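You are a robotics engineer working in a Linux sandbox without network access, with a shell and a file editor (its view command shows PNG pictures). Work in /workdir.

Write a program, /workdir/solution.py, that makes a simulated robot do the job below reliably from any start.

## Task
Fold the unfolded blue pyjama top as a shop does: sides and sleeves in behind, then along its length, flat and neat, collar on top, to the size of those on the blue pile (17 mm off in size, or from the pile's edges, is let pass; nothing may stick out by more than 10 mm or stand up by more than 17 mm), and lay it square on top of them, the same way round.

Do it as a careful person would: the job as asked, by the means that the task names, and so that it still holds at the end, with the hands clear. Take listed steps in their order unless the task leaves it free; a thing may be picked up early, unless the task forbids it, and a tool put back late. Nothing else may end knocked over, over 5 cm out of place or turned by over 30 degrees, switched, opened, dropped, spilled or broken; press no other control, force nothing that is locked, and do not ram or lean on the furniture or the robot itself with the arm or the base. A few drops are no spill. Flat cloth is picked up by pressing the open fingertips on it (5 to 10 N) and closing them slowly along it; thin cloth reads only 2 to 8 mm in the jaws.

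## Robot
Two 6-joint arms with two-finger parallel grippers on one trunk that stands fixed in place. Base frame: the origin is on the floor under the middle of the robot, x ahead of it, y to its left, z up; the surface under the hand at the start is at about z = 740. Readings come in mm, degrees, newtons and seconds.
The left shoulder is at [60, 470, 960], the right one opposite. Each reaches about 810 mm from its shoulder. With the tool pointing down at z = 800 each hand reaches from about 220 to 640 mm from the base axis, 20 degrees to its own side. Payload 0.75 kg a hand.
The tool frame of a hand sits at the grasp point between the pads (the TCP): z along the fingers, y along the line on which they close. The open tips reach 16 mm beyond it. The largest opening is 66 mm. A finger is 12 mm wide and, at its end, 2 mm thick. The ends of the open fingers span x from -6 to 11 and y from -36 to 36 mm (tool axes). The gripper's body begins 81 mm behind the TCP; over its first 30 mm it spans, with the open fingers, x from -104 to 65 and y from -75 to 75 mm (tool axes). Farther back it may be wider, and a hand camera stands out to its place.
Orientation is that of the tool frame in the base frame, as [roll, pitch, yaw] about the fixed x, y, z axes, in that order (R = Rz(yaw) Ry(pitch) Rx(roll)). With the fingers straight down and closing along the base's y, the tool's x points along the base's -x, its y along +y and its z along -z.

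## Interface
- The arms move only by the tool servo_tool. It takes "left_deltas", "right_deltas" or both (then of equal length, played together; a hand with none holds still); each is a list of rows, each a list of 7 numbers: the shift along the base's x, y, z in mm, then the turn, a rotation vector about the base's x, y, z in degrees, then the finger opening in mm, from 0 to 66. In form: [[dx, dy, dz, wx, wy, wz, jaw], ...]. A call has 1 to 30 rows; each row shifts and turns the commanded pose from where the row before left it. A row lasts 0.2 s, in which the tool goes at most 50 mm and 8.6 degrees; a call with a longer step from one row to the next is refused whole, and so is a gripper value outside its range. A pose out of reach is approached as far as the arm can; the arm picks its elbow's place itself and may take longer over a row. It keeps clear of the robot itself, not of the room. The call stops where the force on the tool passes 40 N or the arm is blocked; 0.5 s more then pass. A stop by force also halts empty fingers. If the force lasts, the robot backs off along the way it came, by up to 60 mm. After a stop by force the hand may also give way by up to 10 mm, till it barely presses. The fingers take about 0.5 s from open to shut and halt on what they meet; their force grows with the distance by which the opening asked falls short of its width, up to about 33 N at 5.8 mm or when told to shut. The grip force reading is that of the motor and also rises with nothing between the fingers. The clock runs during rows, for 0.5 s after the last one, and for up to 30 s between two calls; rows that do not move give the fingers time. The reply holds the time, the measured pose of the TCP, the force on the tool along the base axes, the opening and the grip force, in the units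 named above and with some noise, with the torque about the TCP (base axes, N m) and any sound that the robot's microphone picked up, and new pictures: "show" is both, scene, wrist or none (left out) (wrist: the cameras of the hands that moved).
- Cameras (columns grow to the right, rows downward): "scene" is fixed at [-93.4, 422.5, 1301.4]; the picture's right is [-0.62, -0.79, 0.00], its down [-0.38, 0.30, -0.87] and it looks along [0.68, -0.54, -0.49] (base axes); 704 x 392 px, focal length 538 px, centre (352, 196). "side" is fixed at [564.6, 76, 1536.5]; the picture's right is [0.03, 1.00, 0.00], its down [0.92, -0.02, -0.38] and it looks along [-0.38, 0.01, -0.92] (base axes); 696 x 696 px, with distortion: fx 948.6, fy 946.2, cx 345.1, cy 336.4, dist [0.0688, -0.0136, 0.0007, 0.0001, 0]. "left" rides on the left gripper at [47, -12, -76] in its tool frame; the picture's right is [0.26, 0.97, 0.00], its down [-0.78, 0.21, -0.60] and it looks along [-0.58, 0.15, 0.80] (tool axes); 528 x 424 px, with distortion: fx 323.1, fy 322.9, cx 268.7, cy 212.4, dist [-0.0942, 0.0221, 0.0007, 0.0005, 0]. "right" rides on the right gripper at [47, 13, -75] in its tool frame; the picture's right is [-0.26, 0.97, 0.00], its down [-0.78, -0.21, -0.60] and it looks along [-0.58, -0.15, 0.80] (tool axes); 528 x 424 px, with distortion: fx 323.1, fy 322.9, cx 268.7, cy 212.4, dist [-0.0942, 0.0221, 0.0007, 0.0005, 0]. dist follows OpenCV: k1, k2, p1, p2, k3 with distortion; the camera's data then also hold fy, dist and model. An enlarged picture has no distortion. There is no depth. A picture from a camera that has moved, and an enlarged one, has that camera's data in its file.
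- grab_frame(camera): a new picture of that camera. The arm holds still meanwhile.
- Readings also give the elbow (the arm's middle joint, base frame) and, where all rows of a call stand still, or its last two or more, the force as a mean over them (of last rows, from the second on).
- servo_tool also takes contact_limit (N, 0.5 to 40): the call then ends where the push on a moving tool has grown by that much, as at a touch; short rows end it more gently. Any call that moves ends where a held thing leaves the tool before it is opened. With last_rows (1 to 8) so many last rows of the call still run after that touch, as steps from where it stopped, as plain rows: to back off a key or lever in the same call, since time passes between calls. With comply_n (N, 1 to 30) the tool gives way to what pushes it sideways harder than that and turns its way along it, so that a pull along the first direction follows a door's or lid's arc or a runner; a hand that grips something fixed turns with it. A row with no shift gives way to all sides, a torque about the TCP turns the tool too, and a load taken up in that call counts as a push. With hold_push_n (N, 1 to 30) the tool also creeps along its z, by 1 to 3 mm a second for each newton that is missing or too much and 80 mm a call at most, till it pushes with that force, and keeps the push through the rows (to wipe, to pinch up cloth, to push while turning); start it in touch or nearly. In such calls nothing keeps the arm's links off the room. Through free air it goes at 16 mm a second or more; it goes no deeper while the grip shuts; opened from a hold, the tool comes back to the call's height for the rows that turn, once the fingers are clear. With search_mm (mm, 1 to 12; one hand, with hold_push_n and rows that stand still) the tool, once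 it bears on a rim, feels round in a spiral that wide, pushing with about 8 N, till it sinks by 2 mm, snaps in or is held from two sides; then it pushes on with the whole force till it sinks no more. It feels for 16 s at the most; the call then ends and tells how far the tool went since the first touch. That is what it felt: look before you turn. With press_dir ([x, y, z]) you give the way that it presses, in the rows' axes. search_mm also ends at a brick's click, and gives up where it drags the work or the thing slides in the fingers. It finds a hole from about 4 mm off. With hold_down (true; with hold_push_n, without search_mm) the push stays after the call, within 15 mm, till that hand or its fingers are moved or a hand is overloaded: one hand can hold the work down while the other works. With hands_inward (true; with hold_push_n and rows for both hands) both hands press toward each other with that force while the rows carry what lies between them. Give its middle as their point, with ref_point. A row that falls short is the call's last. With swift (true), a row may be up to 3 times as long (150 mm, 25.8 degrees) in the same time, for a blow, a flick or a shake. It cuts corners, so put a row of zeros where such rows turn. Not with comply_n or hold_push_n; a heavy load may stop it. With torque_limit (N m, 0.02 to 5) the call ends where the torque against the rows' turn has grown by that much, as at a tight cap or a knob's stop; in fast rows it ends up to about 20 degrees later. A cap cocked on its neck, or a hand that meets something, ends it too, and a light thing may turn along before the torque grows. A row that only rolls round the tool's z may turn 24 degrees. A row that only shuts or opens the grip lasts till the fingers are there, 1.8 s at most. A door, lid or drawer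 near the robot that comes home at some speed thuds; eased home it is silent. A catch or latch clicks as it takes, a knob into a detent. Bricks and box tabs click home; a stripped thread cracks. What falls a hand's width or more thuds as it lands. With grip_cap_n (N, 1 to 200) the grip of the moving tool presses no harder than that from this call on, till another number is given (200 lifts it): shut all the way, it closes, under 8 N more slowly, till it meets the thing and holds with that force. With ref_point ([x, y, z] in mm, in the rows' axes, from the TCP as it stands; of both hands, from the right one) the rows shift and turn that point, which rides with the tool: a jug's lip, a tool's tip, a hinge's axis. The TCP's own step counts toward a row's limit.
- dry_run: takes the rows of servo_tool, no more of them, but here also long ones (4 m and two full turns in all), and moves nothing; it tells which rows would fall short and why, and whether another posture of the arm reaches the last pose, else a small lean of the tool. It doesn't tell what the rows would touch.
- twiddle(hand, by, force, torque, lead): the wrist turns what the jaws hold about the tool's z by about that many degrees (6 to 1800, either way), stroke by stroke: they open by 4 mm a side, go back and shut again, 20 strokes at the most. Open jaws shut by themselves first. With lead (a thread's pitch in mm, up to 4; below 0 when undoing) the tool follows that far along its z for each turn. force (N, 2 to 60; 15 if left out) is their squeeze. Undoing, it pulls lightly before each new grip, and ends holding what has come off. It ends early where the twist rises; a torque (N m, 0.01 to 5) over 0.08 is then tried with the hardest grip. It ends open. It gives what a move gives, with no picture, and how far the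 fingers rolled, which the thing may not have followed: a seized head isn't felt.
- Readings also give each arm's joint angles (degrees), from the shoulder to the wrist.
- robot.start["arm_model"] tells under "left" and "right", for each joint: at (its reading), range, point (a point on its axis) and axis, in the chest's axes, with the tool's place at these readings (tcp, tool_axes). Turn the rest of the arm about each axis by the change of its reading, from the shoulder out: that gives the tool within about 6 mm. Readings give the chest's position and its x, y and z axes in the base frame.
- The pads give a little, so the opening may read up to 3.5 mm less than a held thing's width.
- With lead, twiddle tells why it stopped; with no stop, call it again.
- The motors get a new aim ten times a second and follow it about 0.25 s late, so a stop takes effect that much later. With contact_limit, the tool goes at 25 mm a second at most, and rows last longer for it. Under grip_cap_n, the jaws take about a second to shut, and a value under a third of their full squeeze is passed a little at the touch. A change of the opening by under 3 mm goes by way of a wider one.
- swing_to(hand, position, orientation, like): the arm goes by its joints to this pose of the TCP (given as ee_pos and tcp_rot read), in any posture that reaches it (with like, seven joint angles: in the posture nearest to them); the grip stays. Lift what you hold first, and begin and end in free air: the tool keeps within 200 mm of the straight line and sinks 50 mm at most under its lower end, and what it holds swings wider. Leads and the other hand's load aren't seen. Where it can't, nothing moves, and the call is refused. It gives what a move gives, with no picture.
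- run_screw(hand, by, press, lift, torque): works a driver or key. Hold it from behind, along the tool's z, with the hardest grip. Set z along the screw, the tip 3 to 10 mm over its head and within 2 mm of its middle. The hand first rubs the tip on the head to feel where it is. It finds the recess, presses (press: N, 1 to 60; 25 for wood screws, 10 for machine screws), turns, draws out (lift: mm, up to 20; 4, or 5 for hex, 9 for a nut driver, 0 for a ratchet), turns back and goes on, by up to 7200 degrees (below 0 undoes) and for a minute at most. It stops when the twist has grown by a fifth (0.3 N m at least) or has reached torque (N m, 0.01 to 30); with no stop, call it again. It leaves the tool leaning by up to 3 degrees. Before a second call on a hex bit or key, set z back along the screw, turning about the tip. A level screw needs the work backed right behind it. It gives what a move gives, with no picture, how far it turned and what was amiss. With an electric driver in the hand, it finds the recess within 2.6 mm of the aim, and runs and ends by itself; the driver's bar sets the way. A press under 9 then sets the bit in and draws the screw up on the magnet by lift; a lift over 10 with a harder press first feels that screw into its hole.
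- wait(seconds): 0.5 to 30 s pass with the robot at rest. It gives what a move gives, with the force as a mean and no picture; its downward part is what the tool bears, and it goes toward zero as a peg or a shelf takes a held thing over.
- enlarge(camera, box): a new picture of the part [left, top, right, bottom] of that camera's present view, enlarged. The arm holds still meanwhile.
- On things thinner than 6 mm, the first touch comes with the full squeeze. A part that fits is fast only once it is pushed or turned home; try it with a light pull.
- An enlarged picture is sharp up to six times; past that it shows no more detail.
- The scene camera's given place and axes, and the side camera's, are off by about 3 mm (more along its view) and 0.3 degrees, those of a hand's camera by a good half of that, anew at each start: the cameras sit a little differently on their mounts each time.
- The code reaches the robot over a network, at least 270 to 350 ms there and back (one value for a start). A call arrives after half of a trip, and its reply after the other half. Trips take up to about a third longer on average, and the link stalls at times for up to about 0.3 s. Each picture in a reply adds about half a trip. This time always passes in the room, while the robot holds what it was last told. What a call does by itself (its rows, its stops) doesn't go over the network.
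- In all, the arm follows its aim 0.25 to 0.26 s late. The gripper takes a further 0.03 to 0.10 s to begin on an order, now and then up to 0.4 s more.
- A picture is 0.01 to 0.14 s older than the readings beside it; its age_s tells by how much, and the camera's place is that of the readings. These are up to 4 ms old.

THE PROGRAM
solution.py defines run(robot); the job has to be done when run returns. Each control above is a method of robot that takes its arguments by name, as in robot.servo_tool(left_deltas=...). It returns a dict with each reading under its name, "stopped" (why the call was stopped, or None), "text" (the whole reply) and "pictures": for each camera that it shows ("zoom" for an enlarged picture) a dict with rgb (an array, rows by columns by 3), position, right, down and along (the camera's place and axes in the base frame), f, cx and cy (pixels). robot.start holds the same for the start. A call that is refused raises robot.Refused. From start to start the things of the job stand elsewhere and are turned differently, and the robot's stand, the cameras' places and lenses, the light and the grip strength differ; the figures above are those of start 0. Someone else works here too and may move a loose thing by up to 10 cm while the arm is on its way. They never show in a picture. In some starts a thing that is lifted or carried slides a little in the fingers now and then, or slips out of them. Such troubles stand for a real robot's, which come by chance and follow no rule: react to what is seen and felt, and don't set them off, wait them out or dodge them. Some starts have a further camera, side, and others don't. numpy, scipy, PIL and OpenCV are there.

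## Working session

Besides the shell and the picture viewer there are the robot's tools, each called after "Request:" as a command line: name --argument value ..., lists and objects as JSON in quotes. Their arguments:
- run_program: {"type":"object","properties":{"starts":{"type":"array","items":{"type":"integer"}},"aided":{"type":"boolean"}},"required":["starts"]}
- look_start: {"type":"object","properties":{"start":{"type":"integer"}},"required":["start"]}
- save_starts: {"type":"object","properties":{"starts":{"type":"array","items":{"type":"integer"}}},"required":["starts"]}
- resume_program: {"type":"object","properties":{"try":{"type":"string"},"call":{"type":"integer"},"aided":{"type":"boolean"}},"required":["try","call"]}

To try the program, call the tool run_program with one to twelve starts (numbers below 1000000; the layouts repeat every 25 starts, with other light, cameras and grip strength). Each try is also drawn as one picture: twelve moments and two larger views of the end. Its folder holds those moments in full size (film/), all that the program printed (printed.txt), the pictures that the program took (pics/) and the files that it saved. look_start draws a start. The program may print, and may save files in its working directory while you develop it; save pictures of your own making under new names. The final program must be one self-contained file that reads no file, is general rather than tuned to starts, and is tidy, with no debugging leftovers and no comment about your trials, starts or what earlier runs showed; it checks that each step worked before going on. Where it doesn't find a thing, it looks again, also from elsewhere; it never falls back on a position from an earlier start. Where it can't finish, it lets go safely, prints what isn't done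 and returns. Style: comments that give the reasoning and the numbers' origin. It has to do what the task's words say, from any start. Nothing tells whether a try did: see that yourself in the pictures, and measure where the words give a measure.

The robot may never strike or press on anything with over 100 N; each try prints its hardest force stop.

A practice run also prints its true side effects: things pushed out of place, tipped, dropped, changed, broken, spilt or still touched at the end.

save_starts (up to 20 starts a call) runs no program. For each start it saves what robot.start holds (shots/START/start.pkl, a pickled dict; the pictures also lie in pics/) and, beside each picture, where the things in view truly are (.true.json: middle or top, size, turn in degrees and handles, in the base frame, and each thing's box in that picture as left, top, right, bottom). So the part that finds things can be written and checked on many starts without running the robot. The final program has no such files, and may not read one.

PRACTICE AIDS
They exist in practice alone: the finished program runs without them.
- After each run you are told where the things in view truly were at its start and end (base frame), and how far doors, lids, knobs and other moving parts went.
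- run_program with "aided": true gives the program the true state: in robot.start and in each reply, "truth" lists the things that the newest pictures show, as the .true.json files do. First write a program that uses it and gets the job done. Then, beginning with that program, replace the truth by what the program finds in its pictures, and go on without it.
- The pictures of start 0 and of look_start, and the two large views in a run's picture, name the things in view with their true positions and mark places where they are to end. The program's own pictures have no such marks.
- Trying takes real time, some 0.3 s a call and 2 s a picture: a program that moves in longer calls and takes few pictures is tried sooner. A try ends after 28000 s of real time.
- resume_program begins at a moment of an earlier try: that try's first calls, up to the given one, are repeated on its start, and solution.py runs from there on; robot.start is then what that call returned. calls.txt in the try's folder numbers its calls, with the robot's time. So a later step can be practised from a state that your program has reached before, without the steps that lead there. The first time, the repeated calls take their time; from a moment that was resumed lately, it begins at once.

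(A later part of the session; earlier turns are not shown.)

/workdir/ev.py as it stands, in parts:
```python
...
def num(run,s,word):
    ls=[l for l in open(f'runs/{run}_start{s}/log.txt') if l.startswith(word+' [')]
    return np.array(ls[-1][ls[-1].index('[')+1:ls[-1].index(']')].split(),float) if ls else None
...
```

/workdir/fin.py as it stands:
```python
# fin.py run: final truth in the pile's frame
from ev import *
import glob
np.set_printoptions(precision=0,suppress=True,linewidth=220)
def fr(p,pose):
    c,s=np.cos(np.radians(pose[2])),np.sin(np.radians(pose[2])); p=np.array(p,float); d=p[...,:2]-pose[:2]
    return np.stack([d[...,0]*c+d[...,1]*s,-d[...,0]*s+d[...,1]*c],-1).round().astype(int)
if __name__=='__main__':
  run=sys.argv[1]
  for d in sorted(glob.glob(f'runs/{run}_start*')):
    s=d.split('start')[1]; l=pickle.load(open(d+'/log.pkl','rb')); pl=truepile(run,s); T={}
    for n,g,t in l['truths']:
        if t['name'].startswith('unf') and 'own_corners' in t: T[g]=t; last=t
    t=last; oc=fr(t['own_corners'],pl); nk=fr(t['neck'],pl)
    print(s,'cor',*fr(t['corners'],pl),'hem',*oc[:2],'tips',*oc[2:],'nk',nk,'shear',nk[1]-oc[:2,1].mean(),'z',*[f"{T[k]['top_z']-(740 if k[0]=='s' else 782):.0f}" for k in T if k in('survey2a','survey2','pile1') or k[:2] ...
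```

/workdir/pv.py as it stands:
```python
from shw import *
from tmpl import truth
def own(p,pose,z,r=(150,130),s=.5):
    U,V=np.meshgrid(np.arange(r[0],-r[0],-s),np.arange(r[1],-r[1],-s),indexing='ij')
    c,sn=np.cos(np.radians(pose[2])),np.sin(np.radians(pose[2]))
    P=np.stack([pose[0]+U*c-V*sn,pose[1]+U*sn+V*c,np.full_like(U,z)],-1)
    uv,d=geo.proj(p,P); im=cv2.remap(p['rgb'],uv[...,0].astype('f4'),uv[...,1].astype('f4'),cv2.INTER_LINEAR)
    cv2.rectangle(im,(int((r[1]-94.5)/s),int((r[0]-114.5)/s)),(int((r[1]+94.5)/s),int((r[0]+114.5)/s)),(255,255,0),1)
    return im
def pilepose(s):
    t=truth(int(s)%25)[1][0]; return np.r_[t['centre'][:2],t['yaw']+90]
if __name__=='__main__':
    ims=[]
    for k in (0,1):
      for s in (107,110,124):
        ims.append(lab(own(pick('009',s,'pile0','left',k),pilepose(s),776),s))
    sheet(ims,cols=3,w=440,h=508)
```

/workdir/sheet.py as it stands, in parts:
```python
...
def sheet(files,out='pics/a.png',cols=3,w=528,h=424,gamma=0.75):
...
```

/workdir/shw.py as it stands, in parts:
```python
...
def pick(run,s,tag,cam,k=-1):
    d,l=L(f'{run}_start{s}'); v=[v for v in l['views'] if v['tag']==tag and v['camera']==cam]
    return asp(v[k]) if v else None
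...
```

Request:
run_program --starts '[675,676,677,679,680,681,684,687,689,691,693,697]' --aided true

```text
start 675: the program ran to its end; ended at 156 s after 68 calls; force stops 0; side effects: none; picture: runs/026_start675/film.png
truly, at the start (base frame, mm): unfolded blue pyjama top middle [436.0, 49.0, 742.0], its own corners (two of the hem, then the upper outer ends) [[648.0, 240.0, 742.0], [684.0, -91.0, 742.0], [349.0, -214.0, 743.0], [295.0, 288.0, 743.0]], the middle of its top edge [234.0, 27.0, 742.0], 100% lying open; folded blue pyjama top middle [361.0, 475.0, 771.0], turned -84.0 degrees
truly, at the end (base frame, mm): unfolded blue pyjama top middle [349.0, 480.0, 793.0], its own corners (two of the hem, then the upper outer ends) [[426.0, 570.0, 788.0], [438.0, 413.0, 787.0], [384.0, 534.0, 793.0], [382.0, 442.0, 787.0]], the middle of its top edge [461.0, 482.0, 783.0], 29% lying open; folded blue pyjama top middle [361.0, 475.0, 771.0], turned -84.0 degrees; folded blue pyjama top middle [361.0, 482.0, 750.0], turned -87.0 degrees; parcel leaflet middle [641.0, 520.0, 873.0], turned 90.0 degrees
truly, parts that move: small brown box left top flap turns from 90 (shut) to 0 (open) degrees: 0 at the start, 0 to 0 on the way, 0 at the end; small brown box front top flap turns from 90 (shut) to 0 (open) degrees: 0 at the start, 0 to 0 on the way, 0 at the end; small brown box back top flap turns from 90 (shut) to 0 (open) degrees: 0 at the start, 0 to 0 on the way, 0 at the end; small brown box right top flap turns from 90 (shut) to 0 (open) degrees: -0 at the start, -0 to -0 on the way, -0 at the end; small brown box back wall turns from 90 (shut) to 0 (open) degrees: 178 at the start, 178 to 178 on the way, 178 at the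 end; small brown box left wall turns from 90 (shut) to 0 (open) degrees: 2 at the start, 2 to 2 on the way, 2 at the end; small brown box back bottom flap turns from 90 (shut) to 0 (open) degrees: 0 at the start, 0 to 0 on the way, 0 at the end
The folded top lies on the pile: it measures 225 by 187 mm, its edges within 5 mm of the pile's.

start 676: the program ran to its end; ended at 161 s after 68 calls; force stops 0; side effects: none; picture: runs/026_start676/film.png
truly, at the start (base frame, mm): unfolded blue pyjama top middle [436.0, -69.0, 742.0], its own corners (two of the hem, then the upper outer ends) [[628.0, 142.0, 742.0], [697.0, -184.0, 742.0], [376.0, -339.0, 743.0], [273.0, 154.0, 742.0]], the middle of its top edge [238.0, -110.0, 742.0], 100% lying open; folded blue pyjama top middle [328.0, 397.0, 771.0], turned -67.0 degrees; folded blue pyjama top middle [325.0, 400.0, 750.0], turned -70.0 degrees
truly, at the end (base frame, mm): unfolded blue pyjama top middle [317.0, 394.0, 794.0], its own corners (two of the hem, then the upper outer ends) [[365.0, 499.0, 785.0], [427.0, 354.0, 787.0], [331.0, 453.0, 792.0], [354.0, 363.0, 787.0]], the middle of its top edge [421.0, 429.0, 783.0], 28% lying open; folded blue pyjama top middle [328.0, 397.0, 771.0], turned -67.0 degrees; folded blue pyjama top middle [325.0, 400.0, 750.0], turned -70.0 degrees; parcel leaflet middle [591.0, 420.0, 873.0], turned 90.0 degrees
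truly, parts that move: small brown box back top flap turns from 90 (shut) to 0 (open) degrees: 0 at the start, 0 to 0 on the way, 0 at the end; small brown box right top flap turns from 90 (shut) to 0 (open) degrees: -0 at the start, -0 to -0 on the way, -0 at the end; small brown box left top flap turns from 90 (shut) to 0 (open) degrees: 0 at the start, 0 to 0 on the way, 0 at the end; small brown box front top flap turns from 90 (shut) to 0 (open) degrees: 0 at the start, 0 to 0 on the way, 0 at the end; small brown box left wall turns from 90 (shut) to 0 (open) degrees: 2 at the start, 2 to 2 on the way, 2 at the end; small brown box back wall turns from 90 (shut) to 0 (open) degrees: 178 at the start, 178 to 178 on the way, 178 at the end; small brown box left bottom flap turns from 90 (shut) to 0 (open) degrees: 0 at the start, 0 to 0 on the way, 0 at the end; small brown box back bottom flap turns from 90 (shut) to 0 (open) degrees: 0 at the start, 0 to 0 on the way, 0 at the end
The folded top lies on the pile: it measures 221 by 188 mm, its edges within 3 mm of the pile's.

start 677: the program ran to its end; ended at 156 s after 68 calls; force stops 0; side effects: none; picture: runs/026_start677/film.png
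truly, at the start (base frame, mm): unfolded blue pyjama top middle [437.0, -27.0, 742.0], its own corners (two of the hem, then the upper outer ends) [[647.0, 166.0, 742.0], [687.0, -164.0, 742.0], [354.0, -291.0, 743.0], [292.0, 210.0, 743.0]], the middle of its top edge [236.0, -52.0, 742.0], 100% lying open; folded blue pyjama top middle [332.0, 406.0, 771.0], turned -115.0 degrees; folded blue pyjama top middle [330.0, 415.0, 750.0], turned -118.0 degrees; parcel leaflet middle [591.0, 470.0, 873.0], turned 90.0 degrees
truly, at the end (base frame, mm): unfolded blue pyjama top middle [328.0, 413.0, 794.0], its own corners (two of the hem, then the upper outer ends) [[436.0, 455.0, 787.0], [383.0, 309.0, 788.0], [379.0, 446.0, 795.0], [334.0, 358.0, 792.0]], the middle of its top edge [426.0, 366.0, 785.0], 26% lying open; folded blue pyjama top middle [332.0, 406.0, 771.0], turned -115.0 degrees; folded blue pyjama top middle [330.0, 415.0, 750.0], turned -118.0 degrees; parcel leaflet middle [591.0, 470.0, 873.0], turned 90.0 degrees
truly, parts that move: small brown box back top flap turns from 90 (shut) to 0 (open) degrees: 0 at the start, 0 to 0 on the way, 0 at the end; small brown box right top flap turns from 90 (shut) to 0 (open) degrees: -0 at the start, -0 to -0 on the way, -0 at the end; small brown box front top flap turns from 90 (shut) to 0 (open) degrees: 0 at the start, 0 to 0 on the way, 0 at the end; small brown box left top flap turns from 90 (shut) to 0 (open) degrees: 0 at the start, 0 to 0 on the way, 0 at the end; small brown box left wall turns from 90 (shut) to 0 (open) degrees: 2 at the start, 2 to 2 on the way, 2 at the end; small brown box back wall turns from 90 (shut) to 0 (open) degrees: 178 at the start, 178 to 178 on the way,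 178 at the end; small brown box back bottom flap turns from 90 (shut) to 0 (open) degrees: 0 at the start, 0 to 0 on the way, 0 at the end
The folded top lies on the pile: it measures 225 by 184 mm, its edges within 5 mm of the pile's.

start 679: the program ran to its end; ended at 186 s after 86 calls; force stops 0; side effects: none; picture: runs/026_start679/film.png
truly, at the start (base frame, mm): unfolded blue pyjama top middle [414.0, -56.0, 742.0], its own corners (two of the hem, then the upper outer ends) [[601.0, 160.0, 742.0], [678.0, -164.0, 742.0], [362.0, -327.0, 743.0], [244.0, 163.0, 742.0]], the middle of its top edge [217.0, -103.0, 742.0], 100% lying open; folded blue pyjama top middle [335.0, 398.0, 771.0], turned -77.0 degrees; folded blue pyjama top middle [334.0, 407.0, 750.0], turned -80.0 degrees
truly, at the end (base frame, mm): unfolded blue pyjama top middle [320.0, 402.0, 794.0], its own corners (two of the hem, then the upper outer ends) [[384.0, 492.0, 787.0], [415.0, 352.0, 787.0], [354.0, 439.0, 786.0], [361.0, 357.0, 804.0]], the middle of its top edge [425.0, 431.0, 783.0], 27% lying open; folded blue pyjama top middle [335.0, 398.0, 771.0], turned -77.0 degrees; folded blue pyjama top middle [334.0, 407.0, 750.0], turned -80.0 degrees; parcel leaflet middle [591.0, 470.0, 873.0], turned 90.0 degrees
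truly, parts that move: small brown box back top flap turns from 90 (shut) to 0 (open) degrees: 0 at the start, 0 to 0 on the way, 0 at the end; small brown box right top flap turns from 90 (shut) to 0 (open) degrees: -0 at the start, -0 to -0 on the way, -0 at the end; small brown box front top flap turns from 90 (shut) to 0 (open) degrees: 0 at the start, 0 to 0 on the way, 0 at the end; small brown box left top flap turns from 90 (shut) to 0 (open) degrees: 0 at the start, 0 to 0 on the way, 0 at the end; small brown box left wall turns from 90 (shut) to 0 (open) degrees: 2 at the start, 2 to 2 on the way, 2 at the end; small brown box back wall turns from 90 (shut) to 0 (open) degrees: 178 at the start, 178 to 178 on the way, 178 at the end; small brown box back bottom flap turns from 90 (shut) to 0 (open) degrees: 0 at the start, 0 to 0 on the way, 0 at the end
The folded top lies on the pile: it measures 223 by 191 mm, its edges within 10 mm of the pile's.

start 680: the program ran to its end; ended at 154 s after 68 calls; force stops 0; side effects: none; picture: runs/026_start680/film.png
truly, at the start (base frame, mm): unfolded blue pyjama top middle [416.0, -10.0, 742.0], its own corners (two of the hem, then the upper outer ends) [[628.0, 181.0, 742.0], [664.0, -150.0, 742.0], [331.0, -272.0, 742.0], [274.0, 229.0, 743.0]], the middle of its top edge [214.0, -32.0, 742.0], 100% lying open; folded blue pyjama top middle [323.0, 401.0, 771.0], turned -70.0 degrees; folded blue pyjama top middle [321.0, 405.0, 750.0], turned -73.0 degrees
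truly, at the end (base frame, mm): unfolded blue pyjama top middle [306.0, 392.0, 794.0], its own corners (two of the hem, then the upper outer ends) [[366.0, 467.0, 787.0], [409.0, 341.0, 787.0], [325.0, 456.0, 801.0], [345.0, 350.0, 792.0]], the middle of its top edge [412.0, 421.0, 783.0], 27% lying open; folded blue pyjama top middle [323.0, 401.0, 771.0], turned -70.0 degrees; folded blue pyjama top middle [321.0, 405.0, 750.0], turned -73.0 degrees; parcel leaflet middle [591.0, 470.0, 873.0], turned 90.0 degrees
truly, parts that move: small brown box back top flap turns from 90 (shut) to 0 (open) degrees: 0 at the start, 0 to 0 on the way, 0 at the end; small brown box right top flap turns from 90 (shut) to 0 (open) degrees: -0 at the start, -0 to -0 on the way, -0 at the end; small brown box front top flap turns from 90 (shut) to 0 (open) degrees: 0 at the start, 0 to 0 on the way, 0 at the end; small brown box left top flap turns from 90 (shut) to 0 (open) degrees: 0 at the start, 0 to 0 on the way, 0 at the end; small brown box left wall turns from 90 (shut) to 0 (open) degrees: 2 at the start, 2 to 2 on the way, 2 at the end; small brown box back wall turns from 90 (shut) to 0 (open) degrees: 178 at the start, 178 to 178 on the way, 178 at the end; small brown box back bottom flap turns from 90 (shut) to 0 (open) degrees: 0 at the start, 0 to 0 on the way, 0 at the end; small brown box left bottom flap turns from 90 (shut) to 0 (open) degrees: 0 at the start, 0 to 0 on the way, 0 at the end
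The folded top lies on the pile: it measures 221 by 189 mm, its edges within 14 mm of the pile's.

start 681: the program ran to its end; ended at 157 s after 68 calls; force stops 0; side effects: none; picture: runs/026_start681/film.png
truly, at the start (base frame, mm): unfolded blue pyjama top middle [432.0, -68.0, 742.0], its own corners (two of the hem, then the upper outer ends) [[646.0, 121.0, 742.0], [679.0, -210.0, 742.0], [343.0, -330.0, 743.0], [292.0, 172.0, 743.0]], the middle of its top edge [230.0, -88.0, 742.0], 100% lying open; folded blue pyjama top middle [356.0, 394.0, 771.0], turned -96.0 degrees; folded blue pyjama top middle [354.0, 392.0, 750.0], turned -99.0 degrees
truly, at the end (base frame, mm): unfolded blue pyjama top middle [344.0, 392.0, 795.0], its own corners (two of the hem, then the upper outer ends) [[431.0, 455.0, 788.0], [416.0, 303.0, 786.0], [387.0, 449.0, 797.0], [351.0, 353.0, 786.0]], the middle of its top edge [457.0, 385.0, 783.0], 28% lying open; folded blue pyjama top middle [356.0, 394.0, 771.0], turned -96.0 degrees; folded blue pyjama top middle [354.0, 392.0, 750.0], turned -99.0 degrees; parcel leaflet middle [641.0, 420.0, 873.0], turned 90.0 degrees
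truly, parts that move: small brown box left top flap turns from 90 (shut) to 0 (open) degrees: 0 at the start, 0 to 0 on the way, 0 at the end; small brown box front top flap turns from 90 (shut) to 0 (open) degrees: 0 at the start, 0 to 0 on the way, 0 at the end; small brown box back top flap turns from 90 (shut) to 0 (open) degrees: 0 at the start, 0 to 0 on the way, 0 at the end; small brown box back wall turns from 90 (shut) to 0 (open) degrees: 178 at the start, 178 to 178 on the way, 178 at the end; small brown box left wall turns from 90 (shut) to 0 (open) degrees: 2 at the start, 2 to 2 on the way, 2 at the end; small brown box back bottom flap turns from 90 (shut) to 0 (open) degrees: 0 at the start, 0 to 0 on the way, 0 at the end; small brown box left bottom flap turns from 90 (shut) to 0 (open) degrees: 0 at the start, 0 to 0 on the way, 0 at the end; small brown box right top flap turns from 90 (shut) to 0 (open) degrees: -0 at the start, -0 to -0 on the way, -0 at the end
The folded top lies on the pile: it measures 226 by 193 mm, its edges within 9 mm of the pile's.

start 684: the program ran to its end; ended at 161 s after 68 calls; force stops 0; side effects: none; picture: runs/026_start684/film.png
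truly, at the start (base frame, mm): unfolded blue pyjama top middle [420.0, -13.0, 742.0], its own corners (two of the hem, then the upper outer ends) [[630.0, 180.0, 742.0], [669.0, -151.0, 742.0], [336.0, -277.0, 743.0], [276.0, 224.0, 743.0]], the middle of its top edge [219.0, -37.0, 742.0], 100% lying open; folded blue pyjama top middle [333.0, 405.0, 771.0], turned -71.0 degrees; folded blue pyjama top middle [331.0, 411.0, 750.0], turned -74.0 degrees; parcel leaflet middle [591.0, 470.0, 873.0], turned 90.0 degrees
truly, at the end (base frame, mm): unfolded blue pyjama top middle [314.0, 414.0, 795.0], its own corners (two of the hem, then the upper outer ends) [[365.0, 512.0, 787.0], [422.0, 375.0, 787.0], [330.0, 482.0, 799.0], [354.0, 380.0, 791.0]], the middle of its top edge [420.0, 445.0, 784.0], 27% lying open; folded blue pyjama top middle [333.0, 405.0, 771.0], turned -71.0 degrees; folded blue pyjama top middle [331.0, 411.0, 750.0], turned -74.0 degrees; parcel leaflet middle [591.0, 470.0, 873.0], turned 90.0 degrees
truly, parts that move: small brown box back top flap turns from 90 (shut) to 0 (open) degrees: 0 at the start, 0 to 0 on the way, 0 at the end; small brown box right top flap turns from 90 (shut) to 0 (open) degrees: -0 at the start, -0 to -0 on the way, -0 at the end; small brown box front top flap turns from 90 (shut) to 0 (open) degrees: 0 at the start, 0 to 0 on the way, 0 at the end; small brown box left top flap turns from 90 (shut) to 0 (open) degrees: 0 at the start, 0 to 0 on the way, 0 at the end; small brown box left wall turns from 90 (shut) to 0 (open) degrees: 2 at the start, 2 to 2 on the way, 2 at the end; small brown box back wall turns from 90 (shut) to 0 (open) degrees: 178 at the start, 178 to 178 on the way, 178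 at the end; small brown box back bottom flap turns from 90 (shut) to 0 (open) degrees: 0 at the start, 0 to 0 on the way, 0 at the end
The folded top lies on the pile: it measures 221 by 189 mm, its edges within 11 mm of the pile's.

start 687: the program ran to its end; ended at 155 s after 68 calls; force stops 0; side effects: none; picture: runs/026_start687/film.png
truly, at the start (base frame, mm): unfolded blue pyjama top middle [409.0, -23.0, 742.0], its own corners (two of the hem, then the upper outer ends) [[626.0, 163.0, 742.0], [654.0, -169.0, 742.0], [315.0, -284.0, 743.0], [273.0, 219.0, 743.0]], the middle of its top edge [207.0, -40.0, 742.0], 100% lying open; folded blue pyjama top middle [327.0, 446.0, 771.0], turned -105.0 degrees; folded blue pyjama top middle [325.0, 448.0, 750.0], turned -107.0 degrees
truly, at the end (base frame, mm): unfolded blue pyjama top middle [319.0, 447.0, 794.0], its own corners (two of the hem, then the upper outer ends) [[412.0, 506.0, 787.0], [386.0, 354.0, 787.0], [365.0, 491.0, 797.0], [331.0, 401.0, 787.0]], the middle of its top edge [426.0, 419.0, 783.0], 28% lying open; folded blue pyjama top middle [327.0, 446.0, 771.0], turned -105.0 degrees; folded blue pyjama top middle [325.0, 448.0, 750.0], turned -107.0 degrees; parcel leaflet middle [591.0, 470.0, 873.0], turned 90.0 degrees
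truly, parts that move: small brown box back top flap turns from 90 (shut) to 0 (open) degrees: 0 at the start, 0 to 0 on the way, 0 at the end; small brown box right top flap turns from 90 (shut) to 0 (open) degrees: -0 at the start, -0 to -0 on the way, -0 at the end; small brown box front top flap turns from 90 (shut) to 0 (open) degrees: 0 at the start, 0 to 0 on the way, 0 at the end; small brown box left top flap turns from 90 (shut) to 0 (open) degrees: 0 at the start, 0 to 0 on the way, 0 at the end; small brown box back wall turns from 90 (shut) to 0 (open) degrees: 178 at the start, 178 to 178 on the way, 178 at the end; small brown box left wall turns from 90 (shut) to 0 (open) degrees: 2 at the start, 2 to 2 on the way, 2 at the end; small brown box back bottom flap turns from 90 (shut) to 0 (open) degrees: 0 at the start, 0 to 0 on the way, 0 at the end; small brown box left bottom flap turns from 90 (shut) to 0 (open) degrees: 0 at the start, 0 to 0 on the way, 0 at the end
The folded top lies on the pile: it measures 224 by 189 mm, its edges within 6 mm of the pile's.

start 689: the program ran to its end; ended at 154 s after 68 calls; force stops 0; side effects: none; picture: runs/026_start689/film.png
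truly, at the start (base frame, mm): unfolded blue pyjama top middle [474.0, -83.0, 742.0], its own corners (two of the hem, then the upper outer ends) [[715.0, 70.0, 742.0], [695.0, -262.0, 742.0], [345.0, -328.0, 743.0], [374.0, 176.0, 743.0]], the middle of its top edge [271.0, -71.0, 742.0], 100% lying open; folded blue pyjama top middle [348.0, 359.0, 771.0], turned -86.0 degrees; folded blue pyjama top middle [349.0, 364.0, 750.0], turned -88.0 degrees
truly, at the end (base frame, mm): unfolded blue pyjama top middle [338.0, 355.0, 794.0], its own corners (two of the hem, then the upper outer ends) [[415.0, 436.0, 787.0], [426.0, 283.0, 787.0], [374.0, 405.0, 792.0], [359.0, 326.0, 786.0]], the middle of its top edge [448.0, 367.0, 783.0], 29% lying open; folded blue pyjama top middle [348.0, 359.0, 771.0], turned -86.0 degrees; folded blue pyjama top middle [349.0, 364.0, 750.0], turned -88.0 degrees; parcel leaflet middle [641.0, 420.0, 873.0], turned 90.0 degrees
truly, parts that move: small brown box back top flap turns from 90 (shut) to 0 (open) degrees: 0 at the start, 0 to 0 on the way, 0 at the end; small brown box front top flap turns from 90 (shut) to 0 (open) degrees: 0 at the start, 0 to 0 on the way, 0 at the end; small brown box left top flap turns from 90 (shut) to 0 (open) degrees: 0 at the start, 0 to 0 on the way, 0 at the end; small brown box back wall turns from 90 (shut) to 0 (open) degrees: 178 at the start, 178 to 178 on the way, 178 at the end; small brown box left wall turns from 90 (shut) to 0 (open) degrees: 2 at the start, 2 to 2 on the way, 2 at the end; small brown box back bottom flap turns from 90 (shut) to 0 (open) degrees: 0 at the start, 0 to 0 on the way, 0 at the end; small brown box left bottom flap turns from 90 (shut) to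 0 (open) degrees: 0 at the start, 0 to 0 on the way, 0 at the end; small brown box right top flap turns from 90 (shut) to 0 (open) degrees: -0 at the start, -0 to -0 on the way, -0 at the end
The folded top lies on the pile: it measures 221 by 201 mm, its edges within 13 mm of the pile's.

start 691: the program ran to its end; ended at 160 s after 68 calls; force stops 0; side effects: none; picture: runs/026_start691/film.png
truly, at the start (base frame, mm): unfolded blue pyjama top middle [432.0, 18.0, 742.0], its own corners (two of the hem, then the upper outer ends) [[633.0, 220.0, 742.0], [688.0, -109.0, 742.0], [360.0, -250.0, 743.0], [278.0, 248.0, 743.0]], the middle of its top edge [232.0, -15.0, 742.0], 100% lying open; folded blue pyjama top middle [329.0, 463.0, 771.0], turned -109.0 degrees; folded blue pyjama top middle [327.0, 468.0, 750.0], turned -111.0 degrees; parcel leaflet middle [592.0, 520.0, 873.0], turned 90.0 degrees
truly, at the end (base frame, mm): unfolded blue pyjama top middle [316.0, 466.0, 794.0], its own corners (two of the hem, then the upper outer ends) [[422.0, 512.0, 788.0], [369.0, 369.0, 787.0], [371.0, 502.0, 795.0], [325.0, 413.0, 790.0]], the middle of its top edge [419.0, 427.0, 783.0], 28% lying open; folded blue pyjama top middle [329.0, 463.0, 771.0], turned -109.0 degrees; folded blue pyjama top middle [327.0, 468.0, 750.0], turned -111.0 degrees; parcel leaflet middle [592.0, 520.0, 873.0], turned 90.0 degrees
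truly, parts that move: small brown box back top flap turns from 90 (shut) to 0 (open) degrees: 0 at the start, 0 to 0 on the way, 0 at the end; small brown box front top flap turns from 90 (shut) to 0 (open) degrees: 0 at the start, 0 to 0 on the way, 0 at the end; small brown box right top flap turns from 90 (shut) to 0 (open) degrees: -0 at the start, -0 to -0 on the way, -0 at the end; small brown box left top flap turns from 90 (shut) to 0 (open) degrees: 0 at the start, 0 to 0 on the way, 0 at the end; small brown box left wall turns from 90 (shut) to 0 (open) degrees: 2 at the start, 2 to 2 on the way, 2 at the end; small brown box back wall turns from 90 (shut) to 0 (open) degrees: 178 at the start, 178 to 178 on the way, 178 at the end; small brown box back bottom flap turns from 90 (shut) to 0 (open) degrees: 0 at the start, 0 to 0 on the way, 0 at the end
The folded top lies on the pile: it measures 222 by 187 mm, its edges within 5 mm of the pile's.

start 693: the program ran to its end; ended at 151 s after 68 calls; force stops 0; side effects: none; picture: runs/026_start693/film.png
truly, at the start (base frame, mm): unfolded blue pyjama top middle [432.0, -21.0, 742.0], its own corners (two of the hem, then the upper outer ends) [[661.0, 148.0, 742.0], [665.0, -185.0, 742.0], [322.0, -274.0, 742.0], [314.0, 230.0, 743.0]], the middle of its top edge [229.0, -24.0, 742.0], 100% lying open; folded blue pyjama top middle [344.0, 369.0, 771.0], turned -88.0 degrees; folded blue pyjama top middle [343.0, 373.0, 750.0], turned -90.0 degrees; parcel leaflet middle [591.0, 470.0, 873.0], turned 90.0 degrees
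truly, at the end (base frame, mm): unfolded blue pyjama top middle [328.0, 375.0, 794.0], its own corners (two of the hem, then the upper outer ends) [[413.0, 461.0, 787.0], [419.0, 305.0, 787.0], [371.0, 420.0, 793.0], [356.0, 324.0, 798.0]], the middle of its top edge [436.0, 372.0, 786.0], 26% lying open; folded blue pyjama top middle [344.0, 369.0, 771.0], turned -88.0 degrees; folded blue pyjama top middle [343.0, 373.0, 750.0], turned -90.0 degrees; parcel leaflet middle [591.0, 470.0, 873.0], turned 90.0 degrees
truly, parts that move: small brown box back top flap turns from 90 (shut) to 0 (open) degrees: 0 at the start, 0 to 0 on the way, 0 at the end; small brown box right top flap turns from 90 (shut) to 0 (open) degrees: -0 at the start, -0 to -0 on the way, -0 at the end; small brown box front top flap turns from 90 (shut) to 0 (open) degrees: 0 at the start, 0 to 0 on the way, 0 at the end; small brown box left top flap turns from 90 (shut) to 0 (open) degrees: 0 at the start, 0 to 0 on the way, 0 at the end; small brown box back wall turns from 90 (shut) to 0 (open) degrees: 178 at the start, 178 to 178 on the way, 178 at the end; small brown box left wall turns from 90 (shut) to 0 (open) degrees: 2 at the start, 2 to 2 on the way, 2 at the end; small brown box back bottom flap turns from 90 (shut) to 0 (open) degrees: 0 at the start, 0 to 0 on the way, 0 at the end
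The folded top lies on the pile: it measures 223 by 185 mm, its edges within 8 mm of the pile's.

start 697: the program ran to its end; ended at 153 s after 68 calls; force stops 0; side effects: none; picture: runs/026_start697/film.png
truly, at the start (base frame, mm): unfolded blue pyjama top middle [413.0, -42.0, 742.0], its own corners (two of the hem, then the upper outer ends) [[635.0, 138.0, 742.0], [653.0, -195.0, 742.0], [312.0, -300.0, 743.0], [285.0, 204.0, 743.0]], the middle of its top edge [210.0, -53.0, 742.0], 100% lying open; folded blue pyjama top middle [337.0, 385.0, 771.0], turned -84.0 degrees; folded blue pyjama top middle [337.0, 392.0, 750.0], turned -86.0 degrees
truly, at the end (base frame, mm): unfolded blue pyjama top middle [323.0, 390.0, 795.0], its own corners (two of the hem, then the upper outer ends) [[401.0, 477.0, 787.0], [414.0, 316.0, 788.0], [369.0, 424.0, 792.0], [331.0, 353.0, 787.0]], the middle of its top edge [432.0, 396.0, 784.0], 26% lying open; folded blue pyjama top middle [337.0, 385.0, 771.0], turned -84.0 degrees; folded blue pyjama top middle [337.0, 392.0, 750.0], turned -86.0 degrees; parcel leaflet middle [591.0, 470.0, 873.0], turned 90.0 degrees
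truly, parts that move: small brown box back top flap turns from 90 (shut) to 0 (open) degrees: 0 at the start, 0 to 0 on the way, 0 at the end; small brown box right top flap turns from 90 (shut) to 0 (open) degrees: -0 at the start, -0 to -0 on the way, -0 at the end; small brown box front top flap turns from 90 (shut) to 0 (open) degrees: 0 at the start, 0 to 0 on the way, 0 at the end; small brown box left top flap turns from 90 (shut) to 0 (open) degrees: 0 at the start, 0 to 0 on the way, 0 at the end; small brown box back wall turns from 90 (shut) to 0 (open) degrees: 178 at the start, 178 to 178 on the way, 178 at the end; small brown box left wall turns from 90 (shut) to 0 (open) degrees: 2 at the start, 2 to 2 on the way, 2 at the end; small brown box back bottom flap turns from 90 (shut) to 0 (open) degrees: 0 at the start, 0 to 0 on the way, 0 at the end
The folded top lies on the pile: it measures 223 by 192 mm, its edges within 15 mm of the pile's.
```

```bash
cd /workdir && python3 fin.py 026 && grep -h "^placed" runs/026_start*/log.txt && cat ev.py && python3 st.py 026 | cut -c1-230
```

```text
675 cor [-115  -84] [ 91 -93] [ 76 107] [-105  102] hem [75 88] [ 70 -70] tips [29 56] [ 17 -35] nk [100  -3] shear -12.0 z 40 42 35 35 37 37
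676 cor [-113  -90] [ 93 -97] [91 85] [-101   95] hem [74 79] [ 74 -78] tips [25 50] [ 11 -41] nk [98 -7] shear -7.5 z 40 42 40 40 32 32
677 cor [101 -80] [94 95] [-97  86] [-103  -90] hem [74 88] [ 87 -66] tips [26 56] [ 22 -43] nk [102   3] shear -8.0 z 41 43 37 35 35 35
679 cor [-119  -76] [ 83 -87] [89 97] [-103   99] hem [69 81] [ 68 -63] tips [28 36] [ 16 -46] nk [95 12] shear 3.0 z 47 46 39 34 34 34
680 cor [-124  -86] [ 81 -96] [89 78] [-90  95] hem [63 47] [ 60 -86] tips [21 51] [  3 -55] nk [ 90 -12] shear 7.5 z 38 44 36 34 33 33
681 cor [100 -84] [89 88] [-97  84] [-109  -93] hem [68 69] [ 69 -84] tips [25 58] [ -1 -41] nk [101   2] shear 9.5 z 42 41 36 36 36 36
684 cor [-111  -72] [ 91 -71] [ 85 102] [-109   94] hem [65 91] [ 74 -57] tips [22 74] [ 12 -30] nk [95  9] shear -8.0 z 42 43 36 36 36 36
687 cor [ 91 -92] [91 94] [-101   77] [-105  -99] hem [67 80] [ 81 -74] tips [25 53] [ 16 -42] nk [103   0] shear -3.0 z 43 40 36 36 36 36
689 cor [-106  -92] [100 -92] [87 93] [-102   87] hem [72 72] [ 73 -81] tips [29 44] [  9 -34] nk [100   1] shear 5.5 z 41 40 37 37 37 37
691 cor [ 93 -88] [89 89] [-96  92] [-111  -94] hem [72 77] [ 68 -76] tips [27 51] [ 12 -49] nk [97 -5] shear -5.5 z 45 43 34 34 34 34
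693 cor [-116  -80] [ 82 -91] [ 78 101] [-107   95] hem [72 90] [ 73 -67] tips [29 50] [ 10 -45] nk [92  0] shear -11.5 z 41 41 36 35 33 33
697 cor [-117  -73] [ 81 -94] [ 78 101] [-91  99] hem [73 85] [ 69 -77] tips [36 35] [ -9 -31] nk [96  1] shear -3.0 z 39 47 39 39 35 35
placed [ -0.6   2.3  -2.1 225.3 187.1] cov 0.9573170731707317 0.003048780487804878
placed [ -0.8  -1.4  -1.3 221.3 188.4] cov 0.9506172839506173 0.0030864197530864196
placed [  2.7   4.3   2.2 224.7 183.9] cov 0.9693251533742331 0.003067484662576687
placed [ -3.4   6.9  -1.5 223.  190.7] cov 0.9754601226993865 0.0
placed [ -8.1  -7.1  -4.2 221.3 189.5] cov 0.8271604938271605 0.01694915254237288
placed [  0.4  -3.2   2.3 226.  192.5] cov 0.8909090909090909 0.0060790273556231
placed [ -3.2  10.4   0.4 221.5 189. ] cov 1.0 0.0030959752321981426
placed [  3.1  -1.8   2.6 224.  189.2] cov 0.9506172839506173 0.0030864197530864196
placed [  1.5  -3.4   2.2 221.  200.6] cov 0.9636363636363636 0.006269592476489028
placed [ -1.9  -2.4  -0.2 222.2 187. ] cov 0.9691358024691358 0.0
placed [ -5.5   5.4  -2.4 222.7 185.2] cov 0.9938271604938271 0.0
placed [ -2.8   5.6  -5.  223.  191.9] cov 0.8711656441717791 0.009316770186335404
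# ev.py run starts: packet on the table and on the pile, top-down in their own frames
from pv import *
import re
def num(run,s,word):
    ls=[l for l in open(f'runs/{run}_start{s}/log.txt') if l.startswith(word+' [')]
    return np.array(ls[-1][ls[-1].index('[')+1:ls[-1].index(']')].split(),float) if ls else None
def truepile(run,s):
    d,l=L(f'{run}_start{s}'); t=[t for n,g,t in l['truths'] if t['name'].startswith('folded') and t['centre'][2]>765]
    return np.r_[t[-1]['centre'][:2],t[-1]['yaw']+90] if t else pilepose(s)
if __name__=='__main__':
    run=sys.argv[1]; a=[]; b=[]
    for s in sys.argv[2:]:
        p=pick(run,s,'pile1','left'); q=pick(run,s,'survey2','left'); pk=num(run,s,'packet')
        if p is None: continue
        a.append(lab(own(q,pk,765,r=(160,135)),s)); b.append(lab(own(p,truepile(run,s),800,r=(160,135)),s))
    n=min(5,len(a)); ims=[]
    for i in range(0,len(a),n):
        for r in (a,b): ims+=r[i:i+n]+[np.zeros((9,9,3),'u1')]*(n-len(r[i:i+n]))
    sheet(ims,cols=n,w=300,h=355)
675 g 1.3,2.4 3.6,3.6 9.0 8.7 | st [-1 90 86 89 80 82 90] | pk 225x191 nk 25,-11 top 780 | pl [-1 2 -2 225 187] top 824 0817 1817 2819 pile 0
676 g 2.0,2.3 4.0,4.0 7.9 7.9 | st [0 87 84 93 99 81 88] | pk 220x190 nk 23,-15 top 780 | pl [-1 -1 -1 221 188] top 824 0822 1822 2814 pile 0
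677 g 2.6,2.2 2.9,2.9 8.8 8.6 | st [0 85 83 89 90 89 90] | pk 226x184 nk 21,-13 top 781 | pl [3 4 2 225 184] top 825 0819 1817 2817 pile 0
679 g 2.5,0.9 0.0 2.2 4.0,4.1 8.3 8.3 | st [1 77 81 88 86 87 98] | pk 231x179 nk 26,-4 top 787 | pl [-3 7 -2 223 191] top 828 0821 1816 2816 pile 0
680 g 2.2,2.7 3.5,3.6 7.0 6.6 | st [0 89 86 90 80 83 89] | pk 226x192 nk 24,-5 top 778 | pl [-8 -7 -4 221 190] top 826 0818 1816 2815 pile 0
681 g 2.2,2.8 3.9,4.5 6.4 6.2 | st [-1 86 86 90 84 82 88] | pk 230x187 nk 32,-5 top 782 | pl [0 -3 2 226 192] top 823 0818 1818 2818 pile 0
684 g 2.4,2.4 3.6,3.7 11.6 11.1 | st [0 88 82 92 76 81 87] | pk 225x176 nk 23,-11 top 782 | pl [-3 10 0 222 189] top 825 0818 1818 2818 pile 0
687 g 2.7,2.3 3.1,4.4 7.3 6.7 | st [0 82 83 90 84 84 90] | pk 226x184 nk 24,-14 top 783 | pl [3 -2 3 224 189] top 822 0818 1818 2818 pile 0
689 g 2.9,2.5 3.6,4.3 8.3 6.8 | st [-2 104 89 91 70 81 90] | pk 227x190 nk 28,-8 top 781 | pl [2 -3 2 221 201] top 822 0819 1819 2819 pile 0
691 g 2.4,2.5 3.1,3.4 9.5 9.0 | st [-2 88 84 90 80 84 94] | pk 225x194 nk 26,-9 top 785 | pl [-2 -2 0 222 187] top 825 0816 1816 2816 pile 0
693 g 2.4,2.0 4.4,3.2 10.4 10.0 | st [-1 94 84 88 73 84 94] | pk 225x185 nk 19,-8 top 781 | pl [-6 5 -2 223 185] top 823 0818 1817 2815 pile 0
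697 g 2.5,2.0 4.1,3.9 9.9 9.7 | st [-1 88 83 83 88 92 97] | pk 226x185 nk 25,-4 top 779 | pl [-3 6 -5 223 192] top 829 0821 1821 2817 pile 0
```

```bash
cd /workdir && cat > ev3.py <<'E'
# ev3.py run [starts]: the end, top-down in the frame of the pile as the camera saw it before
from ev import *
import glob
run=sys.argv[1]; ims=[]
for d in sorted(glob.glob(f'runs/{run}_start*')):
    s=d.split('start')[1]
    if sys.argv[2:] and s not in sys.argv[2:]: continue
    p=pick(run,s,'pile3','left')
    if p is None: continue
    ims.append(lab(own(p,num(run,s,'pile')[:3],797,r=(150,130)),s))
sheet(ims,cols=4,w=380,h=438)
E
python3 ev3.py 026
```

```text
(no output)
```

View /workdir/pics/a.png

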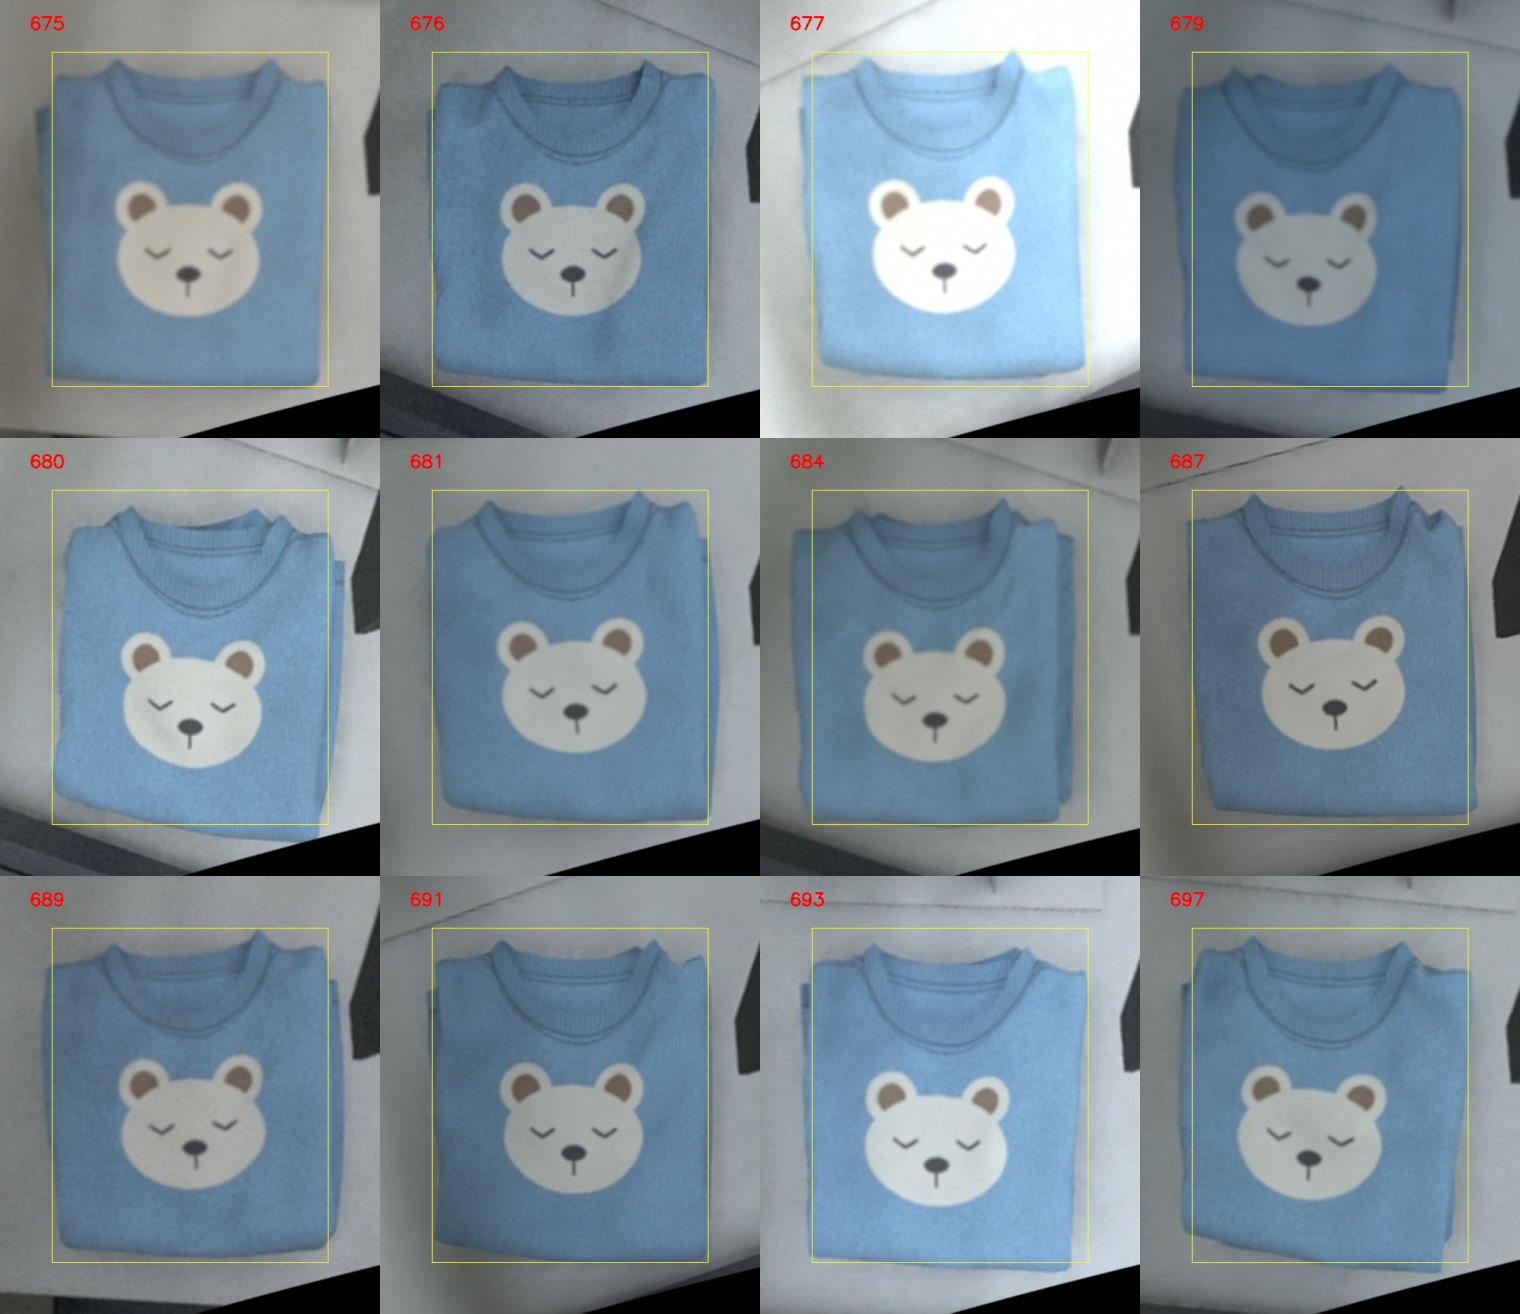

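```bash
cd /workdir && cp -r dev dev_026 && sed -n 338,348p dev/p5_task.py && cat fake.py
```

```text
# under the upper half, and high enough that it does not drag the lower half along.
TURN_WAY = [(-265, 108), (-150, 113), (-46, 104)]
OVERLAP = 33.0          # the collar's tips go this far beyond the hem, which gives the upper half the pile's length
LAY_HEIGHT = 38.0       # of the fingertips as they let go: just over both halves
LAY_SHIFT = -8.0        # away from the pile: carrying shears the upper half toward it by about as much
SLIP = 0   #dev


def shoulder_axes(arm, yaw, pitch, twist):
    """Jaws that close along the strip. The wrists lean apart, or the two hands would meet."""
    return turn(pitch * heading(yaw - 90)) @ tool(yaw + arm.side * (90 - twist), 17, yaw - arm.side * 90)
# dry check of a program against a perfect arm (pictures are the start's)
import pickle,sys,os,numpy as np
from scipy.spatial.transform import Rotation as Rot
g={}; exec(open('/workdir/solution.py').read(),g)
g['Arm'].LAG_PER_MM=g['Arm'].LAG=g['Arm'].SAG=g['Arm'].SAG_PER_MM=np.zeros(6)
_rows=g['Arm'].rows
def rows(a,path,stride=1.):
    q=a.joints
    for tip,axes,jaw in path:
        q,e=a.inverse(tip-16*axes[:,2],axes,q)
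        if e>1: print('plan unreachable',g['SPY'].tag,a.name,tip,round(e))
    return _rows(a,path,stride)
g['Arm'].rows=rows
g['misplaced']=lambda *a:0.; g['outermost']=lambda *a:(-300,90)
g['locate']=lambda rig,outline,guess,spread,ignore,what,views=None:(np.array(guess,float),views or g['survey'](rig))
g['find_hem']=lambda rig,views,strip:np.r_[g['place_points']([507-strip[0],15],strip),strip[2],92,92]
import json
LEAF=json.load(open('/workdir/leaflets.json')).get(str(int(sys.argv[1])%25),[591,420]) if len(sys.argv)<3 else [591,420]
CLEAR={}
BOX=np.array([(x,y,z) for z in (-81,-105,-130) for x,y in [(x,y) for x in(-128,-104,-75,-50) for y in(-28,0,28)]+[(x,y) for x in(-22,22) for y in(-75,-50,50,75)]+[(65,-25),(65,25)]]+[(0,y,z) for y in(-36,36) for z in(16,-20,-50)])
def leaf_dist(P):
    dx=np.abs(P[:,0]-LEAF[0]); a=np.array([0,1005.]); b=np.array([96.5,740.]); Q=np.c_[dx,P[:,2]]
    t=np.clip((Q-a)@(b-a)/((b-a)@(b-a)),0,1); d=np.linalg.norm(Q-a-t[:,None]*(b-a),axis=1); d[(dx<96.5*(1005-P[:,2])/265)]=0
    return np.hypot(d,np.maximum(np.abs(P[:,1]-LEAF[1])-210,0))
def clearance(a):
    t,R,_=a.forward(a.joints); w=t-200*R[:,2]
    rot,shift=np.eye(3),np.zeros(3); pts=[]
    for axis,point,step in zip(a.axis,a.point,g['turn'](a.axis*(a.joints-a.at)[:,None])):
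        pts.append(rot@point+shift); shift=shift+rot@(point-step@point); rot=rot@step
    links=np.vstack([np.linspace(pts[k],pts[k+1],6) for k in(2,3,4)]+[np.linspace(pts[5],t-110*R[:,2],3)])
    d=min(leaf_dist(t+BOX@R.T).min(),leaf_dist(links).min()-45); k=g['SPY'].tag
    P=t+BOX@R.T; j=leaf_dist(P).argmin()
    if d<CLEAR.get(k,(999,))[0]: CLEAR[k]=(round(d),a.name[0],tuple(t.round().astype(int).tolist()),tuple(BOX[j].tolist()) if leaf_dist(P).min()<=d else 'link')
def _pile(rig,ignore,guess=None):
    t=max([t for t in g['SPY'].start['truth'] if t['name'].startswith('folded')],key=lambda t:t['centre'][2]); p=np.array([*t['centre'][:2],t['yaw']+90,0.])
    g['look_down_on'](rig,rig.left,np.array([350.,400,0]) if guess is None else p); return p
g['find_pile']=_pile
class Fake:
    fake=1
    class Refused(Exception): pass
    def __init__(s,i):
        s.start=pickle.load(open(f'/workdir/shots/{i%25}/start.pkl','rb')); s.A={h:g['Arm'](h,s.start) for h in('left','right')}; s.cur=dict(s.start); s.P={}; sys.path.insert(0,'/workdir'); o=os.getcwd(); os.chdir('/workdir'); from tmpl import truth; s.start['truth']=truth(i%25)[1]; os.chdir(o)
    def pic(s,c):
        p=dict(s.start['pictures'][c])
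        if c in s.A:
            a=s.A[c]; v=g['View'](p,c,g['Arm'](c,s.start)); t,R,_=a.forward(a.joints); v.origin=t+R@v.given[0]; v.axes=R@v.given[1]
            p.update(position=v.origin,right=v.axes[:,0],down=v.axes[:,1],along=v.axes[:,2])
        else: v=g['View'](p,c); v.origin,v.axes=v.given
        import cv2
        sys.path.insert(0,'/workdir'); os_=os.getcwd(); os.chdir('/workdir'); from tmpl import truth; sh,pl,hem,u,_=truth(int(sys.argv[1])%25); os.chdir(os_)
        h,w=p['rgb'].shape[:2]; U,V=np.meshgrid(np.arange(w),np.arange(h)); Q=v.on_plane(v.rays(np.c_[U.ravel(),V.ravel()]),744)[0]
        tex=np.zeros((2000,2000,3),np.uint8); tex[:]=(150,150,155)
        pose=g['SPY'].__dict__.get('goal',np.r_[hem,g['angle_of'](u),0,0])
        if g['SPY'].tag!='hang': cv2.fillPoly(tex,[np.int32((g['top_outline'](pose)[:,:2]+1000)*16)],(85,120,152),cv2.LINE_AA,4)
        p['rgb']=cv2.remap(tex,np.clip(Q[:,:2]+1000,0,1999).reshape(h,w,2).astype('f4'),None,cv2.INTER_LINEAR); return p
    def servo_tool(s,show='none',swift=False,**kw):
        pics={}; s.cur=dict(s.cur)
        for h,a in s.A.items():
            for r in kw.get(h+'_deltas',[]):
                assert np.linalg.norm(r[:3])<=50*(1+2*swift) and np.linalg.norm(r[3:6])<=8.6*(1+2*swift) and 0<=r[6]<=66 and len(kw[h+'_deltas'])<=30,r
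                a.command=(a.command[0]+r[:3],g['turn'](np.array(r[3:6]))@a.command[1]); q,e=a.inverse(*a.command,a.joints)
                if e>1: print('unreachable',g['SPY'].tag,h,a.command[0],e,q)
                if np.abs(q-a.joints).max()>(30 if not swift else 60): print('jump',g['SPY'].tag,h,a.command[0],q-a.joints)
                a.joints=q; clearance(a); s.cur[h+'_finger_gap']=max(7,r[6])
            s.cur[h+'_joint angles']=np.insert(a.joints,2,0)
            if h+'_deltas' in kw and show in('wrist','both'): pics[h]=s.pic(h)
        s.cur['time_s']+=.8+.2*max(len(kw.get(h+'_deltas',[])) for h in s.A); s.cur['pictures']=pics; return s.cur
    def grab_frame(s,camera): return dict(pictures={camera:s.pic(camera)})
    def dry_run(s,**kw): return dict(text='')
d=f'/tmp/fake_start{sys.argv[1]}'; os.makedirs(d,exist_ok=True); os.chdir(d); g['run'](Fake(int(sys.argv[1])))

print(sys.argv[1],LEAF,*[f'\n   {k} {v}' for k,v in CLEAR.items() if v[0]<35])
```

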